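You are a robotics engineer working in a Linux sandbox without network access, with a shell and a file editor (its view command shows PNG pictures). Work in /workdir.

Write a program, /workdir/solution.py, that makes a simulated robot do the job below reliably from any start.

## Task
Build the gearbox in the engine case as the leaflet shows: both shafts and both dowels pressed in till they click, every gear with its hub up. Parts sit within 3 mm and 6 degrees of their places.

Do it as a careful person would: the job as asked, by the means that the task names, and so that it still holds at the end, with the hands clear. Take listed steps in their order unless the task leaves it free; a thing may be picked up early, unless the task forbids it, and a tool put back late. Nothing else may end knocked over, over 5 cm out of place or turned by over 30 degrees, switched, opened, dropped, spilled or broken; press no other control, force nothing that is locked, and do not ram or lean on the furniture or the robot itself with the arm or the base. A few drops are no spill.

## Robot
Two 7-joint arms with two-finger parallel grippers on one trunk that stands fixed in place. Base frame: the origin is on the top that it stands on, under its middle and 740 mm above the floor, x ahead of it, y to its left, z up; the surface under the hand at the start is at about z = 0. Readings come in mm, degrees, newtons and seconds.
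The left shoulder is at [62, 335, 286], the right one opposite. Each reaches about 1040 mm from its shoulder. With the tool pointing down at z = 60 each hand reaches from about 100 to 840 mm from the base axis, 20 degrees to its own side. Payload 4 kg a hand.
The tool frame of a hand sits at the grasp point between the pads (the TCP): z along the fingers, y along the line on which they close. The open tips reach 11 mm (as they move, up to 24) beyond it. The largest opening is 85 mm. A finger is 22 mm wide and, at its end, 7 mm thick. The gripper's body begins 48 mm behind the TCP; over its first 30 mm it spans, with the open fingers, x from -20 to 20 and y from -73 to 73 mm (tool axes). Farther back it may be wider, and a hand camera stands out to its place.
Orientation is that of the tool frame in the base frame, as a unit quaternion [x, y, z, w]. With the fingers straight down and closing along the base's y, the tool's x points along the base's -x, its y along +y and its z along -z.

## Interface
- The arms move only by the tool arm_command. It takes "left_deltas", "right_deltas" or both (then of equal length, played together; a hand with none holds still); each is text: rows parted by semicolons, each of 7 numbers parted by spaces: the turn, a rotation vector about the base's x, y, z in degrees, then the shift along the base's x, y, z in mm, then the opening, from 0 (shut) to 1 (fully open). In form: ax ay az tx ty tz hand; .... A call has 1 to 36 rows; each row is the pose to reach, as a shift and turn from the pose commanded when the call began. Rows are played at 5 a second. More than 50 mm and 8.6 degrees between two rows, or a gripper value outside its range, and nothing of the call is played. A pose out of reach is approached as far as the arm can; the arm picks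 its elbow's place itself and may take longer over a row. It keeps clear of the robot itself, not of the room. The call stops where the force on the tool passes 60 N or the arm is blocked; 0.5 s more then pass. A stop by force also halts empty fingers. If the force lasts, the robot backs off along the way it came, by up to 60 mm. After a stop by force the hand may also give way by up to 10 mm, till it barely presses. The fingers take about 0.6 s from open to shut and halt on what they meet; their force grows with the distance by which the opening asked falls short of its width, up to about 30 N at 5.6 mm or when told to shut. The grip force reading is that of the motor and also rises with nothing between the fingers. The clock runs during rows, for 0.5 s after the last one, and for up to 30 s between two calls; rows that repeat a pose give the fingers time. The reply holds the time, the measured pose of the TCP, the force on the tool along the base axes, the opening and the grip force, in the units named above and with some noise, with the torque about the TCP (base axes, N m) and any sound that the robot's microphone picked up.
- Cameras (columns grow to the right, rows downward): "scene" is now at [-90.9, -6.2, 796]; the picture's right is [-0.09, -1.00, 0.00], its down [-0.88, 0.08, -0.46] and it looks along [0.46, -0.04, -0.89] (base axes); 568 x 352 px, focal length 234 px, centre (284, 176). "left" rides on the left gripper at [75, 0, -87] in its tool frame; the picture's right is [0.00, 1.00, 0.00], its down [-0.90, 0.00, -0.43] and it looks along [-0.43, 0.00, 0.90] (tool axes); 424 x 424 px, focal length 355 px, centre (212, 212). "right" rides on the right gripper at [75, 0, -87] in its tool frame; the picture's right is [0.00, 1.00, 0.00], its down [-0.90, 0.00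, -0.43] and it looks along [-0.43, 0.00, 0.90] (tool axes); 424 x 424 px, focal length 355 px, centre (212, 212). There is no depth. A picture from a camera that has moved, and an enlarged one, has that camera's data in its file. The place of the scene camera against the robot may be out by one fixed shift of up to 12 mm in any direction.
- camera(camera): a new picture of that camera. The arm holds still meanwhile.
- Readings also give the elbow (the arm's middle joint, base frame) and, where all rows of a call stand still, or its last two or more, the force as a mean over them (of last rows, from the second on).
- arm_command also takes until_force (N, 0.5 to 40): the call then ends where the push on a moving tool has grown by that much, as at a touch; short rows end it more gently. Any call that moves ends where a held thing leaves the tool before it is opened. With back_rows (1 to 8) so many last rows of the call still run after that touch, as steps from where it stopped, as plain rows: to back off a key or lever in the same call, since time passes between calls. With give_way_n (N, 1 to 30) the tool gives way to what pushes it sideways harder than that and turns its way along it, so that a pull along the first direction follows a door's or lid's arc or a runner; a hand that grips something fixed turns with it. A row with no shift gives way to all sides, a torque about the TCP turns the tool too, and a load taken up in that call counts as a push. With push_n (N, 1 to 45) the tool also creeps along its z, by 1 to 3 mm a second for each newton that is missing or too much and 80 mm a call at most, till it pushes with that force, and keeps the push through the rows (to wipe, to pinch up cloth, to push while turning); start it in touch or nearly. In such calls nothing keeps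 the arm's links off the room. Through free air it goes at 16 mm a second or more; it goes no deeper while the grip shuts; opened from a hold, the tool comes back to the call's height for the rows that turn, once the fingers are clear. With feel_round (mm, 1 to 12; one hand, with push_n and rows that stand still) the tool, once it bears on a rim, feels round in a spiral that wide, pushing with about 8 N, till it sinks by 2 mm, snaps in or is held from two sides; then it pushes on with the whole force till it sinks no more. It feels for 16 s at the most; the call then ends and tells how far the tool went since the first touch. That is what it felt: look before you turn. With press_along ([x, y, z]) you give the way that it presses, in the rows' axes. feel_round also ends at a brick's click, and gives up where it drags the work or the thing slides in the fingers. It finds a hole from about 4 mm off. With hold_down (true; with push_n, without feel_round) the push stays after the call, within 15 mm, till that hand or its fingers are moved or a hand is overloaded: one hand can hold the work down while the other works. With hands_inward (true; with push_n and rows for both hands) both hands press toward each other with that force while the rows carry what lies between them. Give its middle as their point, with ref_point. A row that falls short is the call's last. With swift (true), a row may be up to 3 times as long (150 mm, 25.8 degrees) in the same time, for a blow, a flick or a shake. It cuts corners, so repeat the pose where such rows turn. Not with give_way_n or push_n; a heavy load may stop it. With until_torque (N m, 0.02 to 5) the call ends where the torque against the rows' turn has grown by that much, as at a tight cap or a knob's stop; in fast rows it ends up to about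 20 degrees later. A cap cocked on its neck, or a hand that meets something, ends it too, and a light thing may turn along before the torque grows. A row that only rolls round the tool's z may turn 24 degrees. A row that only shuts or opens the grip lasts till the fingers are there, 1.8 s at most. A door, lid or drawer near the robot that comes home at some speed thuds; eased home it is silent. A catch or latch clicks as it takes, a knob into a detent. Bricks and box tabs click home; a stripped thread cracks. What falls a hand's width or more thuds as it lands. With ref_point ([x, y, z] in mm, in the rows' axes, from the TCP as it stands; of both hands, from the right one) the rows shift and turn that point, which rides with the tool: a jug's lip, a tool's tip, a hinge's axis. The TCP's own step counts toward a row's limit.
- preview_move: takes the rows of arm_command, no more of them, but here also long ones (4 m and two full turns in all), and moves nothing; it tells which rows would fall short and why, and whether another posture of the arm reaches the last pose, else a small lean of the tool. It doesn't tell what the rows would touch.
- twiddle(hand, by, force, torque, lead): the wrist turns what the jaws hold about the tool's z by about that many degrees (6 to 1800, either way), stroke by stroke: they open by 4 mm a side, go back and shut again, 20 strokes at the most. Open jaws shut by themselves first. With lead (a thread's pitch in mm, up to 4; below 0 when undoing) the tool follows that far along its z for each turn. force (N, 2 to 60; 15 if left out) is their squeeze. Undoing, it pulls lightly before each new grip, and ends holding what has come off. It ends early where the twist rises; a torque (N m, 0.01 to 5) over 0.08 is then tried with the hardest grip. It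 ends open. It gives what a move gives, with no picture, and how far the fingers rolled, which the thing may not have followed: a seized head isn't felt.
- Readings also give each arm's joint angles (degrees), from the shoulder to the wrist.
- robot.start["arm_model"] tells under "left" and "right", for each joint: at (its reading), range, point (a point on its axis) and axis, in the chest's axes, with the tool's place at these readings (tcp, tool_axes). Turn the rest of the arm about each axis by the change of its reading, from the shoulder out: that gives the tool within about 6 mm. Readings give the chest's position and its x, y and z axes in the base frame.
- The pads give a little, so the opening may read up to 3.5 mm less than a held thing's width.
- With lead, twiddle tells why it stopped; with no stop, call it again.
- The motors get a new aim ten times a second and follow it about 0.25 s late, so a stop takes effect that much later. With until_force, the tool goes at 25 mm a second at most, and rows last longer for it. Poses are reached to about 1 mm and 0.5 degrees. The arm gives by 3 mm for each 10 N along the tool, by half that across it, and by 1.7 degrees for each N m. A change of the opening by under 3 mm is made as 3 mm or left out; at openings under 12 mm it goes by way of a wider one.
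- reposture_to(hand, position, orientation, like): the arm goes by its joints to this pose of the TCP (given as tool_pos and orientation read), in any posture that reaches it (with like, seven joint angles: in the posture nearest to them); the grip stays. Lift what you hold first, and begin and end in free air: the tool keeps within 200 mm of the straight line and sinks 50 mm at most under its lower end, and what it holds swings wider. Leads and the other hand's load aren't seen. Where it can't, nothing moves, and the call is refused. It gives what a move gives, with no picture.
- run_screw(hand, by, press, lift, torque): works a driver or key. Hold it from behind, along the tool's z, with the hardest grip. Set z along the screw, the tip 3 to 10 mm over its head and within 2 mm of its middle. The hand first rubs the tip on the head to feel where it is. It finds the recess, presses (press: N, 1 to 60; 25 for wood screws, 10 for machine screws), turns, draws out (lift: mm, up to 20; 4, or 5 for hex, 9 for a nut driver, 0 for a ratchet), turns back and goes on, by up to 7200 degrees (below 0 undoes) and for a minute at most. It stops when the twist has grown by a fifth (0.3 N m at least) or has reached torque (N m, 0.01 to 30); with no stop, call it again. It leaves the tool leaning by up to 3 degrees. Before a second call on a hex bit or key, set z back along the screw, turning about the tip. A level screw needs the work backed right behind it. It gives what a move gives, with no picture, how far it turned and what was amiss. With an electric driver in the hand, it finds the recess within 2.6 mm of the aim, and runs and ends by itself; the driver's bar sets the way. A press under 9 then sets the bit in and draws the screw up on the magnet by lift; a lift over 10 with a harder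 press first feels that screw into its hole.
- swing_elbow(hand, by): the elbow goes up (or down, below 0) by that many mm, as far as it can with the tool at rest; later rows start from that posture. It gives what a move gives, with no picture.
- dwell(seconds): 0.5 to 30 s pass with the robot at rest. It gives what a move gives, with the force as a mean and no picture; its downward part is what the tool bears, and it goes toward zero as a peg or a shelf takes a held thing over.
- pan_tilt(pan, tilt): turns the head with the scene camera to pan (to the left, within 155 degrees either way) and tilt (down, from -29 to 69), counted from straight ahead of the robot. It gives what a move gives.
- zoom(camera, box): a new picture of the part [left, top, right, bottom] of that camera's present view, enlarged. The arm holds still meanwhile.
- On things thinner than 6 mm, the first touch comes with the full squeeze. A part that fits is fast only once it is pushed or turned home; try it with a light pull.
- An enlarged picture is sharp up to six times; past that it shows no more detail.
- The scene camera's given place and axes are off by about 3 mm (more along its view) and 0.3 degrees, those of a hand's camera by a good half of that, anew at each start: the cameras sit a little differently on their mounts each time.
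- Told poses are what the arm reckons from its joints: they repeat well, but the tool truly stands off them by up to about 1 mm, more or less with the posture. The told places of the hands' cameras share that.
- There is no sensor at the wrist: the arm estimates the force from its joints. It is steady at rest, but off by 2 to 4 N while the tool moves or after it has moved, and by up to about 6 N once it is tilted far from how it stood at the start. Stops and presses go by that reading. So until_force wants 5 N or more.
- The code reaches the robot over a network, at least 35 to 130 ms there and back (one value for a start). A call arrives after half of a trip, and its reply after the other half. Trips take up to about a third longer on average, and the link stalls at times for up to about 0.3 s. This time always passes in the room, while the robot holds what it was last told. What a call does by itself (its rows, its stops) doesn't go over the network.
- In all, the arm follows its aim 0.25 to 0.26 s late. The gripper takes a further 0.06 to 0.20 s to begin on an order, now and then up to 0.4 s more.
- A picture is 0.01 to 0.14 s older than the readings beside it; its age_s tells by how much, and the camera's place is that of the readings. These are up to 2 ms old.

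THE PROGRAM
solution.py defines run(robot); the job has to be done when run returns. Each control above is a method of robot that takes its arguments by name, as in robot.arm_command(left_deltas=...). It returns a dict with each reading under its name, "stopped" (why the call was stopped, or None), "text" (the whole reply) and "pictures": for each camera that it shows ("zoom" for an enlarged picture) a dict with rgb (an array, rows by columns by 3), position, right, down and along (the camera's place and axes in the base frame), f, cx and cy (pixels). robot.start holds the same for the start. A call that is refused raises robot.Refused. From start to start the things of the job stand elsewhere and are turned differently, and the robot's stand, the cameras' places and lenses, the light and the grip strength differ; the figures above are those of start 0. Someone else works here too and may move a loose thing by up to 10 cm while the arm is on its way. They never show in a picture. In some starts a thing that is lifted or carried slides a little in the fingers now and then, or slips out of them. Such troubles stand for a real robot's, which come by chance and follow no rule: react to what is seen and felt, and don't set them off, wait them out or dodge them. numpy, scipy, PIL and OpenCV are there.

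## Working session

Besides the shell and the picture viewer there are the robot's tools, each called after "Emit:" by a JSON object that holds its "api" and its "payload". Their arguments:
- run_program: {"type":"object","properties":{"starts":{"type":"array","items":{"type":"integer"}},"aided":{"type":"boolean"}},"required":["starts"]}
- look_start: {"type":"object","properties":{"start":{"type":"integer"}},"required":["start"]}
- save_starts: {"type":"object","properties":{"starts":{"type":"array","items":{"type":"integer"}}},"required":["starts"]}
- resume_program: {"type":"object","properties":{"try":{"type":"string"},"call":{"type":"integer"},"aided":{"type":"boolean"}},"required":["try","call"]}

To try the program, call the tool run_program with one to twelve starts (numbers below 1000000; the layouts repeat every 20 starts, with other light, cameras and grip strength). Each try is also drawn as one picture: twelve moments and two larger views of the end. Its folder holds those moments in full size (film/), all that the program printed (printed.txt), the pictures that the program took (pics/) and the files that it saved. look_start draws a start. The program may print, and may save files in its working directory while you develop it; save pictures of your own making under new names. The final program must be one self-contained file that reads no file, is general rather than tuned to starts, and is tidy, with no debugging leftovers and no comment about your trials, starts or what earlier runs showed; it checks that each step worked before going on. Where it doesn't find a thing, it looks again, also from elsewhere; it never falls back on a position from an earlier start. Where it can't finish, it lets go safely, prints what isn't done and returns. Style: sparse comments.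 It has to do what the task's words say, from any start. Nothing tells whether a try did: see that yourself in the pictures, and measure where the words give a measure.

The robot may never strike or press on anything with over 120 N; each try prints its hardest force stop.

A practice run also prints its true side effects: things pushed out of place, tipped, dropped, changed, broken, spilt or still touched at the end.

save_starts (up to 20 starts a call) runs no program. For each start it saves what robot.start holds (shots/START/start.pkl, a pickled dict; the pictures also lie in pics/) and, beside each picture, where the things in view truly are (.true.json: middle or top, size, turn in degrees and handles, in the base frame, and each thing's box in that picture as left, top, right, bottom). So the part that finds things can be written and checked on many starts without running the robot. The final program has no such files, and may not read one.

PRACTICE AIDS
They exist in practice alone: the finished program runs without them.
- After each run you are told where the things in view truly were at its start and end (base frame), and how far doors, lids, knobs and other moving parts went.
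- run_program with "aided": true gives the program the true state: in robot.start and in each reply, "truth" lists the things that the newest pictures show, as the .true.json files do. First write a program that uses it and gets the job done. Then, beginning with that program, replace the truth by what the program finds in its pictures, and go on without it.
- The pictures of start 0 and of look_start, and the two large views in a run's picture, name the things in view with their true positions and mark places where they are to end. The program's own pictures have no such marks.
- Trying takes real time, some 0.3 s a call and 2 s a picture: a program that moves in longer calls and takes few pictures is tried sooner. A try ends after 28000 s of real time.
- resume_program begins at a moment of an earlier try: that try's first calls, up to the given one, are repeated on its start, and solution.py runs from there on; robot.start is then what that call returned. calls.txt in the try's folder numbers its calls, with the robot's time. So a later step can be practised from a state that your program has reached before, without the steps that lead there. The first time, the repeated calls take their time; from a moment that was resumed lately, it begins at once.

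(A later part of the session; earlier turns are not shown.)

Emit:
{"api": "resume_program", "payload": {"try": "104_start310", "call": 83}}

```text
start 310: the program ran to its end; ended at 182 s after 0 calls; force stops 0; side effects: none; picture: runs/132_start310/film.png
truly, at the start (base frame, mm): largest silver gear middle [194.0, 416.0, 14.0], turned -166.0 degrees; small black gear middle [366.0, -44.0, 20.0], turned 77.0 degrees; large silver gear middle [367.0, 342.0, 20.0], turned 32.0 degrees; middle black gear middle [177.0, -195.0, 8.0], turned -22.0 degrees; small silver gear middle [467.0, 8.0, 20.0], turned 98.0 degrees; large black gear middle [197.0, 84.0, 8.0], turned 83.0 degrees; smallest silver gear middle [183.0, 323.0, 8.0], turned -14.0 degrees; bronze bush middle [298.0, -233.0, 18.0], turned 85.0 degrees; black main shaft middle [440.0, -80.0, 71.0], turned -90.0 degrees; silver countershaft middle [440.0, -140.0, 71.0], turned -90.0 degrees; hollow dowel middle [416.0, 24.0, 19.0], turned -85.0 degrees; hollow dowel middle [507.0, 175.0, 5.0], turned -47.0 degrees; left engine case middle [321.0, 110.0, 27.0], turned -90.0 degrees; orange shop t-shirt middle [408.0, 683.0, 44.0], its own corners (two of the hem, then the upper outer ends) [[400.0, 777.0, 3.0], [426.0, 673.0, 2.0], [279.0, 764.0, 12.0], [467.0, 752.0, 1.0]], the middle of its top edge [376.0, 573.0, 5.0], 12% lying open; gearbox parts board middle [350.0, 110.0, 15.0], turned -90.0 degrees; gearbox leaflet middle [625.0, 110.0, 133.0], turned -90.0 degrees
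truly, at the end (base frame, mm): largest silver gear middle [192.0, 418.0, 14.0], turned -169.0 degrees; small black gear middle [366.0, -44.0, 20.0], turned 77.0 degrees; large silver gear middle [367.0, 342.0, 20.0], turned 32.0 degrees; middle black gear middle [177.0, -195.0, 8.0], turned -22.0 degrees; small silver gear middle [467.0, 8.0, 20.0], turned 98.0 degrees; large black gear middle [197.0, 84.0, 8.0], turned 83.0 degrees; smallest silver gear middle [183.0, 323.0, 8.0], turned -14.0 degrees; black main shaft middle [325.0, 88.0, 75.0], turned -45.0 degrees; silver countershaft middle [325.0, 47.0, 75.0], turned -90.0 degrees; hollow dowel middle [507.0, 175.0, 5.0], turned -47.0 degrees; left engine case middle [321.0, 110.0, 27.0], turned -90.0 degrees; orange shop t-shirt middle [408.0, 683.0, 44.0], its own corners (two of the hem, then the upper outer ends) [[400.0, 777.0, 3.0], [426.0, 673.0, 2.0], [279.0, 764.0, 12.0], [467.0, 752.0, 1.0]], the middle of its top edge [376.0, 573.0, 5.0], 12% lying open; gearbox parts board middle [350.0, 110.0, 15.0], turned -90.0 degrees
STOPPED: stopped in row 6 (left hand): the held thing left the tool; the commanded pose is now the  | widths 8.8 85.2 | []
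```

Emit:
{"api": "resume_program", "payload": {"try": "104_start310", "call": 245}}

```text
start 310: the program ran to its end; ended at 438 s after 0 calls; force stops 0; side effects: gb gear is still touched; picture: runs/133_start310/film.png
truly, at the start (base frame, mm): largest silver gear middle [194.0, 416.0, 14.0], turned -166.0 degrees; small black gear middle [366.0, -44.0, 20.0], turned 77.0 degrees; large silver gear middle [367.0, 342.0, 20.0], turned 32.0 degrees; middle black gear middle [177.0, -195.0, 8.0], turned -22.0 degrees; small silver gear middle [467.0, 8.0, 20.0], turned 98.0 degrees; large black gear middle [197.0, 84.0, 8.0], turned 83.0 degrees; smallest silver gear middle [183.0, 323.0, 8.0], turned -14.0 degrees; bronze bush middle [298.0, -233.0, 18.0], turned 85.0 degrees; black main shaft middle [440.0, -80.0, 71.0], turned -90.0 degrees; silver countershaft middle [440.0, -140.0, 71.0], turned -90.0 degrees; hollow dowel middle [416.0, 24.0, 19.0], turned -85.0 degrees; hollow dowel middle [507.0, 175.0, 5.0], turned -47.0 degrees; left engine case middle [321.0, 110.0, 27.0], turned -90.0 degrees; orange shop t-shirt middle [408.0, 683.0, 44.0], its own corners (two of the hem, then the upper outer ends) [[400.0, 777.0, 3.0], [426.0, 673.0, 2.0], [279.0, 764.0, 12.0], [467.0, 752.0, 1.0]], the middle of its top edge [376.0, 573.0, 5.0], 12% lying open; gearbox parts board middle [350.0, 110.0, 15.0], turned -90.0 degrees; gearbox leaflet middle [625.0, 110.0, 133.0], turned -90.0 degrees
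truly, at the end (base frame, mm): largest silver gear middle [325.0, 47.0, 44.0], turned 115.0 degrees; small silver gear middle [325.0, 47.0, 76.0], turned 113.0 degrees; large black gear middle [197.0, 84.0, 156.0], turned 83.0 degrees; smallest silver gear middle [183.0, 323.0, 8.0], turned -15.0 degrees; silver countershaft middle [325.0, 47.0, 75.0], turned -90.0 degrees; left engine case middle [321.0, 110.0, 27.0], turned -90.0 degrees; gearbox parts board middle [350.0, 110.0, 15.0], turned -90.0 degrees; orange shop t-shirt middle [408.0, 683.0, 44.0], its own corners (two of the hem, then the upper outer ends) [[400.0, 777.0, 3.0], [426.0, 673.0, 2.0], [279.0, 764.0, 12.0], [467.0, 752.0, 1.0]], the middle of its top edge [376.0, 573.0, 5.0], 12% lying open; gearbox leaflet middle [625.0, 110.0, 133.0], turned -90.0 degrees
STOPPED: none | widths 47.6 42.8 | []
```

Emit:
{"api": "resume_program", "payload": {"try": "104_start312", "call": 240}}

```text
start 312: the program ran to its end; ended at 457 s after 0 calls; force stops 0; side effects: none; picture: runs/134_start312/film.png
truly, at the start (base frame, mm): largest silver gear middle [170.0, 128.0, 8.0], turned -23.0 degrees; small black gear middle [490.0, -194.0, 15.0], turned -40.0 degrees; large silver gear middle [346.0, 331.0, 15.0], turned 118.0 degrees; middle black gear middle [268.0, -300.0, 20.0], turned -122.0 degrees; small silver gear middle [486.0, 175.0, 18.0], turned 176.0 degrees; large black gear middle [177.0, -78.0, 8.0], turned 119.0 degrees; smallest silver gear middle [207.0, 262.0, 15.0], turned -177.0 degrees; bronze bush middle [416.0, -370.0, 18.0], turned 85.0 degrees; black main shaft middle [440.0, -230.0, 71.0], turned -90.0 degrees; silver countershaft middle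 [440.0, -290.0, 71.0], turned -90.0 degrees; hollow dowel middle [503.0, 22.0, 5.0], turned -165.0 degrees; hollow dowel middle [293.0, -187.0, 17.0], turned -135.0 degrees; left engine case middle [321.0, -40.0, 27.0], turned -90.0 degrees; gearbox parts board middle [350.0, -40.0, 15.0], turned -90.0 degrees; gearbox leaflet middle [628.0, -20.0, 133.0], turned -90.0 degrees
truly, at the end (base frame, mm): largest silver gear middle [325.0, -103.0, 44.0], turned -38.0 degrees; large silver gear middle [325.0, -103.0, 60.0], turned 91.0 degrees; small silver gear middle [325.0, -103.0, 76.0], turned -76.0 degrees; large black gear middle [325.0, -62.0, 92.0], turned 59.0 degrees; smallest silver gear middle [325.0, -103.0, 92.0], turned 124.0 degrees; bronze bush middle [415.0, -369.0, 18.0], turned 86.0 degrees; black main shaft middle [325.0, -62.0, 75.0], turned -31.0 degrees; silver countershaft middle [325.0, -103.0, 75.0], turned -75.0 degrees; hollow dowel middle [503.0, 22.0, 5.0], turned -165.0 degrees; gearbox parts board middle [350.0, -40.0, 15.0], turned -90.0 degrees; left engine case middle [321.0, -40.0, 27.0], turned -90.0 degrees; orange shop t-shirt middle [408.0, 533.0, 44.0], its own corners (two of the hem, then the upper outer ends) [[400.0, 627.0, 3.0], [426.0, 523.0, 2.0], [279.0, 614.0, 12.0], [467.0, 602.0, 1.0]], the middle of its top edge [376.0, 423.0, 5.0], 12% lying open; gearbox leaflet middle [628.0, -20.0, 133.0], turned -90.0 degrees
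STOPPED: stopped in row 5 (right hand): the held thing left the tool; the commanded pose is now the | widths 48.0 0.0 | []
```

Emit:
{"api": "resume_program", "payload": {"try": "104_start314", "call": 71}}

```text
start 314: the program ran to its end; ended at 129 s after 0 calls; force stops 0; side effects: none; picture: runs/135_start314/film.png
truly, at the start (base frame, mm): largest silver gear middle [198.0, 143.0, 15.0], turned -63.0 degrees; small black gear middle [479.0, -144.0, 20.0], turned -23.0 degrees; large silver gear middle [308.0, 282.0, 20.0], turned 83.0 degrees; middle black gear middle [176.0, -304.0, 8.0], turned -49.0 degrees; small silver gear middle [456.0, 118.0, 20.0], turned 33.0 degrees; large black gear middle [238.0, -202.0, 20.0], turned -124.0 degrees; smallest silver gear middle [203.0, 254.0, 14.0], turned 128.0 degrees; bronze bush middle [301.0, -431.0, 6.0], turned 45.0 degrees; black main shaft middle [440.0, -230.0, 71.0], turned -90.0 degrees; silver countershaft middle [440.0, -290.0, 71.0], turned -90.0 degrees; hollow dowel middle [498.0, -191.0, 5.0], turned 151.0 degrees; hollow dowel middle [439.0, 49.0, 17.0], turned 139.0 degrees; left engine case middle [321.0, -40.0, 27.0], turned -90.0 degrees; gearbox parts board middle [350.0, -40.0, 15.0], turned -90.0 degrees; gearbox leaflet middle [630.0, -18.0, 133.0], turned -91.0 degrees
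truly, at the end (base frame, mm): largest silver gear middle [197.0, 153.0, 15.0], turned -73.0 degrees; small black gear middle [479.0, -144.0, 20.0], turned -23.0 degrees; large silver gear middle [308.0, 282.0, 20.0], turned 83.0 degrees; middle black gear middle [176.0, -304.0, 8.0], turned -49.0 degrees; small silver gear middle [456.0, 118.0, 20.0], turned 33.0 degrees; large black gear middle [238.0, -202.0, 20.0], turned -124.0 degrees; smallest silver gear middle [203.0, 254.0, 14.0], turned 128.0 degrees; black main shaft middle [325.0, -62.0, 75.0], turned -60.0 degrees; silver countershaft middle [325.0, -103.0, 75.0], turned -45.0 degrees; hollow dowel middle [498.0, -191.0, 5.0], turned 151.0 degrees; hollow dowel middle [439.0, 49.0, 17.0], turned 139.0 degrees; left engine case middle [321.0, -40.0, 27.0], turned -90.0 degrees; gearbox parts board middle [350.0, -40.0, 15.0], turned -90.0 degrees; orange shop t-shirt middle [407.0, 533.0, 44.0], its own corners (two of the hem, then the upper outer ends) [[399.0, 627.0, 3.0], [426.0, 523.0, 2.0], [279.0, 614.0, 12.0], [467.0, 602.0, 1.0]], the middle of its top edge [376.0, 423.0, 5.0], 12% lying open
STOPPED: stopped in row 4 (right hand): the held thing left the tool; the commanded pose is now the | widths 85.2 0.0 | ['heard: thud']
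```

Emit:
{"api": "resume_program", "payload": {"try": "104_start314", "call": 175}}

```text
start 314: the program ran to its end; ended at 296 s after 0 calls; force stops 0; side effects: none; picture: runs/136_start314/film.png
truly, at the start (base frame, mm): largest silver gear middle [198.0, 143.0, 15.0], turned -63.0 degrees; small black gear middle [479.0, -144.0, 20.0], turned -23.0 degrees; large silver gear middle [308.0, 282.0, 20.0], turned 83.0 degrees; middle black gear middle [176.0, -304.0, 8.0], turned -49.0 degrees; small silver gear middle [456.0, 118.0, 20.0], turned 33.0 degrees; large black gear middle [238.0, -202.0, 20.0], turned -124.0 degrees; smallest silver gear middle [203.0, 254.0, 14.0], turned 128.0 degrees; bronze bush middle [301.0, -431.0, 6.0], turned 45.0 degrees; black main shaft middle [440.0, -230.0, 71.0], turned -90.0 degrees; silver countershaft middle [440.0, -290.0, 71.0], turned -90.0 degrees; hollow dowel middle [498.0, -191.0, 5.0], turned 151.0 degrees; hollow dowel middle [439.0, 49.0, 17.0], turned 139.0 degrees; left engine case middle [321.0, -40.0, 27.0], turned -90.0 degrees; gearbox parts board middle [350.0, -40.0, 15.0], turned -90.0 degrees; gearbox leaflet middle [630.0, -18.0, 133.0], turned -91.0 degrees
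truly, at the end (base frame, mm): largest silver gear middle [197.0, 152.0, 15.0], turned -67.0 degrees; small black gear middle [325.0, -62.0, 60.0], turned 19.0 degrees; large silver gear middle [325.0, -103.0, 44.0], turned 50.0 degrees; middle black gear middle [206.0, -249.0, 14.0], turned -22.0 degrees; small silver gear middle [325.0, -103.0, 60.0], turned 63.0 degrees; large black gear middle [238.0, -202.0, 20.0], turned -124.0 degrees; smallest silver gear middle [203.0, 254.0, 14.0], turned 128.0 degrees; bronze bush middle [301.0, -431.0, 6.0], turned 45.0 degrees; black main shaft middle [325.0, -62.0, 75.0], turned -60.0 degrees; silver countershaft middle [325.0, -103.0, 75.0], turned -45.0 degrees; left engine case middle [321.0, -40.0, 27.0], turned -90.0 degrees; gearbox parts board middle [350.0, -40.0, 15.0], turned -90.0 degrees; gearbox leaflet middle [630.0, -18.0, 133.0], turned -91.0 degrees
STOPPED: none | widths 0.0 56.4 | []
```

Emit:
{"api": "resume_program", "payload": {"try": "104_start314", "call": 372}}

```text
start 314: the program ran to its end; ended at 633 s after 0 calls; force stops 0; side effects: gb dowel is still touched; picture: runs/137_start314/film.png
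truly, at the start (base frame, mm): largest silver gear middle [198.0, 143.0, 15.0], turned -63.0 degrees; small black gear middle [479.0, -144.0, 20.0], turned -23.0 degrees; large silver gear middle [308.0, 282.0, 20.0], turned 83.0 degrees; middle black gear middle [176.0, -304.0, 8.0], turned -49.0 degrees; small silver gear middle [456.0, 118.0, 20.0], turned 33.0 degrees; large black gear middle [238.0, -202.0, 20.0], turned -124.0 degrees; smallest silver gear middle [203.0, 254.0, 14.0], turned 128.0 degrees; bronze bush middle [301.0, -431.0, 6.0], turned 45.0 degrees; black main shaft middle [440.0, -230.0, 71.0], turned -90.0 degrees; silver countershaft middle [440.0, -290.0, 71.0], turned -90.0 degrees; hollow dowel middle [498.0, -191.0, 5.0], turned 151.0 degrees; hollow dowel middle [439.0, 49.0, 17.0], turned 139.0 degrees; left engine case middle [321.0, -40.0, 27.0], turned -90.0 degrees; gearbox parts board middle [350.0, -40.0, 15.0], turned -90.0 degrees; gearbox leaflet middle [630.0, -18.0, 133.0], turned -91.0 degrees
truly, at the end (base frame, mm): largest silver gear middle [197.0, 152.0, 15.0], turned -67.0 degrees; large silver gear middle [325.0, -103.0, 44.0], turned 50.0 degrees; middle black gear middle [206.0, -249.0, 14.0], turned -21.0 degrees; small silver gear middle [325.0, -103.0, 60.0], turned 63.0 degrees; large black gear middle [325.0, -62.0, 76.0], turned -84.0 degrees; smallest silver gear middle [325.0, -103.0, 76.0], turned 79.0 degrees; black main shaft middle [325.0, -62.0, 75.0], turned -60.0 degrees; silver countershaft middle [325.0, -103.0, 75.0], turned -45.0 degrees; left engine case middle [321.0, -40.0, 27.0], turned -90.0 degrees; gearbox parts board middle [350.0, -40.0, 15.0], turned -90.0 degrees; gearbox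 leaflet middle [630.0, -18.0, 133.0], turned -91.0 degrees; orange shop t-shirt middle [407.0, 533.0, 44.0], its own corners (two of the hem, then the upper outer ends) [[399.0, 627.0, 3.0], [426.0, 523.0, 2.0], [279.0, 614.0, 12.0], [467.0, 602.0, 1.0]], the middle of its top edge [376.0, 423.0, 5.0], 12% lying open
STOPPED: none | widths 10.0 21.6 | []
```

Emit:
{"api": "resume_program", "payload": {"try": "104_start319", "call": 90}}

```text
start 319: the program ran to its end; ended at 173 s after 0 calls; force stops 0; side effects: gear board is still touched; picture: runs/138_start319/film.png
truly, at the start (base frame, mm): largest silver gear middle [208.0, 175.0, 20.0], turned -15.0 degrees; small black gear middle [446.0, -137.0, 8.0], turned 51.0 degrees; large silver gear middle [253.0, 274.0, 20.0], turned 116.0 degrees; middle black gear middle [191.0, -313.0, 20.0], turned -18.0 degrees; small silver gear middle [354.0, 164.0, 20.0], turned 73.0 degrees; large black gear middle [134.0, -133.0, 8.0], turned 170.0 degrees; smallest silver gear middle [142.0, 252.0, 8.0], turned 105.0 degrees; bronze bush middle [418.0, -365.0, 18.0], turned 115.0 degrees; black main shaft middle [390.0, -230.0, 71.0], turned -90.0 degrees; silver countershaft middle [390.0, -290.0, 71.0], turned -90.0 degrees; hollow dowel middle [407.0, -164.0, 17.0], turned 49.0 degrees; hollow dowel middle [444.0, 122.0, 5.0], turned -107.0 degrees; gearbox leaflet middle [575.0, -40.0, 133.0], turned -90.0 degrees; gearbox parts board middle [300.0, -40.0, 15.0], turned -90.0 degrees; left engine case middle [271.0, -40.0, 27.0], turned -90.0 degrees
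truly, at the end (base frame, mm): largest silver gear middle [275.0, -103.0, 44.0], turned -13.0 degrees; large silver gear middle [207.0, 216.0, 20.0], turned 116.0 degrees; middle black gear middle [191.0, -313.0, 20.0], turned -18.0 degrees; small silver gear middle [354.0, 164.0, 20.0], turned 73.0 degrees; large black gear middle [134.0, -133.0, 8.0], turned 170.0 degrees; smallest silver gear middle [142.0, 252.0, 8.0], turned 105.0 degrees; black main shaft middle [275.0, -62.0, 75.0], turned -31.0 degrees; silver countershaft middle [275.0, -103.0, 75.0], turned -59.0 degrees; hollow dowel middle [444.0, 122.0, 5.0], turned -107.0 degrees; orange shop t-shirt middle [357.0, 533.0, 44.0], its own corners (two of the hem, then the upper outer ends) [[349.0, 627.0, 3.0], [376.0, 523.0, 2.0], [229.0, 614.0, 12.0], [417.0, 602.0, 1.0]], the middle of its top edge [326.0, 423.0, 5.0], 12% lying open; left engine case middle [271.0, -40.0, 27.0], turned -90.0 degrees; gearbox parts board middle [300.0, -40.0, 15.0], turned -90.0 degrees; gearbox leaflet middle [575.0, -40.0, 133.0], turned -90.0 degrees
STOPPED: none | widths 85.0 10.5 | []
```

```bash
cd /workdir && cp /tmp/final_v3.py solution.py && md5sum solution.py runs/104_start319/solution.py
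```

```text
84da121b95c46b948045afef0a04444b  solution.py
84da121b95c46b948045afef0a04444b  runs/104_start319/solution.py
```

```bash
cd /workdir
cat > solution.py <<'E'
def run(robot):
    s = robot.start
    print('STOPPED:', s.get('stopped'), '| right', s['right_tool_pos'], s['right_ft_force'], s['right_width'])
    r = robot.dwell(seconds=1)
    print('after 1 s', r['right_ft_force'], r['right_width'])
E
```

```text
(no output)
```

Emit:
{"api": "resume_program", "payload": {"try": "104_start319", "call": 89}}

```text
start 319: the program ran to its end; ended at 174 s after 1 calls; force stops 0; side effects: gear board is still touched; picture: runs/139_start319/film.png
truly, at the start (base frame, mm): largest silver gear middle [208.0, 175.0, 20.0], turned -15.0 degrees; small black gear middle [446.0, -137.0, 8.0], turned 51.0 degrees; large silver gear middle [253.0, 274.0, 20.0], turned 116.0 degrees; middle black gear middle [191.0, -313.0, 20.0], turned -18.0 degrees; small silver gear middle [354.0, 164.0, 20.0], turned 73.0 degrees; large black gear middle [134.0, -133.0, 8.0], turned 170.0 degrees; smallest silver gear middle [142.0, 252.0, 8.0], turned 105.0 degrees; bronze bush middle [418.0, -365.0, 18.0], turned 115.0 degrees; black main shaft middle [390.0, -230.0, 71.0], turned -90.0 degrees; silver countershaft middle [390.0, -290.0, 71.0], turned -90.0 degrees; hollow dowel middle [407.0, -164.0, 17.0], turned 49.0 degrees; hollow dowel middle [444.0, 122.0, 5.0], turned -107.0 degrees; gearbox leaflet middle [575.0, -40.0, 133.0], turned -90.0 degrees; gearbox parts board middle [300.0, -40.0, 15.0], turned -90.0 degrees; left engine case middle [271.0, -40.0, 27.0], turned -90.0 degrees
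truly, at the end (base frame, mm): largest silver gear middle [275.0, -103.0, 44.0], turned -13.0 degrees; large silver gear middle [207.0, 216.0, 20.0], turned 116.0 degrees; middle black gear middle [191.0, -313.0, 20.0], turned -18.0 degrees; small silver gear middle [354.0, 164.0, 20.0], turned 73.0 degrees; large black gear middle [134.0, -133.0, 8.0], turned 170.0 degrees; smallest silver gear middle [142.0, 252.0, 8.0], turned 105.0 degrees; black main shaft middle [275.0, -62.0, 75.0], turned -31.0 degrees; silver countershaft middle [275.0, -103.0, 75.0], turned -59.0 degrees; hollow dowel middle [444.0, 122.0, 5.0], turned -107.0 degrees; orange shop t-shirt middle [357.0, 533.0, 44.0], its own corners (two of the hem, then the upper outer ends) [[349.0, 627.0, 3.0], [376.0, 523.0, 2.0], [229.0, 614.0, 12.0], [417.0, 602.0, 1.0]], the middle of its top edge [326.0, 423.0, 5.0], 12% lying open; left engine case middle [271.0, -40.0, 27.0], turned -90.0 degrees; gearbox parts board middle [300.0, -40.0, 15.0], turned -90.0 degrees; gearbox leaflet middle [575.0, -40.0, 133.0], turned -90.0 degrees
STOPPED: None | right [253.3, 274.5, 35.1] [2.1, -0.2, 3.5] 0.0
after 1 s [2.1, -0.1, 3.5] 0.0
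```

```bash
cd /workdir && cp /tmp/final_v3.py solution.py && python3 -m py_compile solution.py && md5sum solution.py runs/103_start300/solution.py runs/104_start319/solution.py; tail -12 solution.py
```

```text
84da121b95c46b948045afef0a04444b  solution.py
84da121b95c46b948045afef0a04444b  runs/103_start300/solution.py
84da121b95c46b948045afef0a04444b  runs/104_start319/solution.py
        self.park()


def run(robot):
    job = Job(robot)
    for stage in (job.build, lambda: job.persist(job.leave)):
        try:
            stage()
        except Trouble as trouble:
            print(f'Stopped: {trouble}.')
    if job.bench.loose():
        print('Not fitted:', ', '.join(part.name for part in job.bench.loose()))
```

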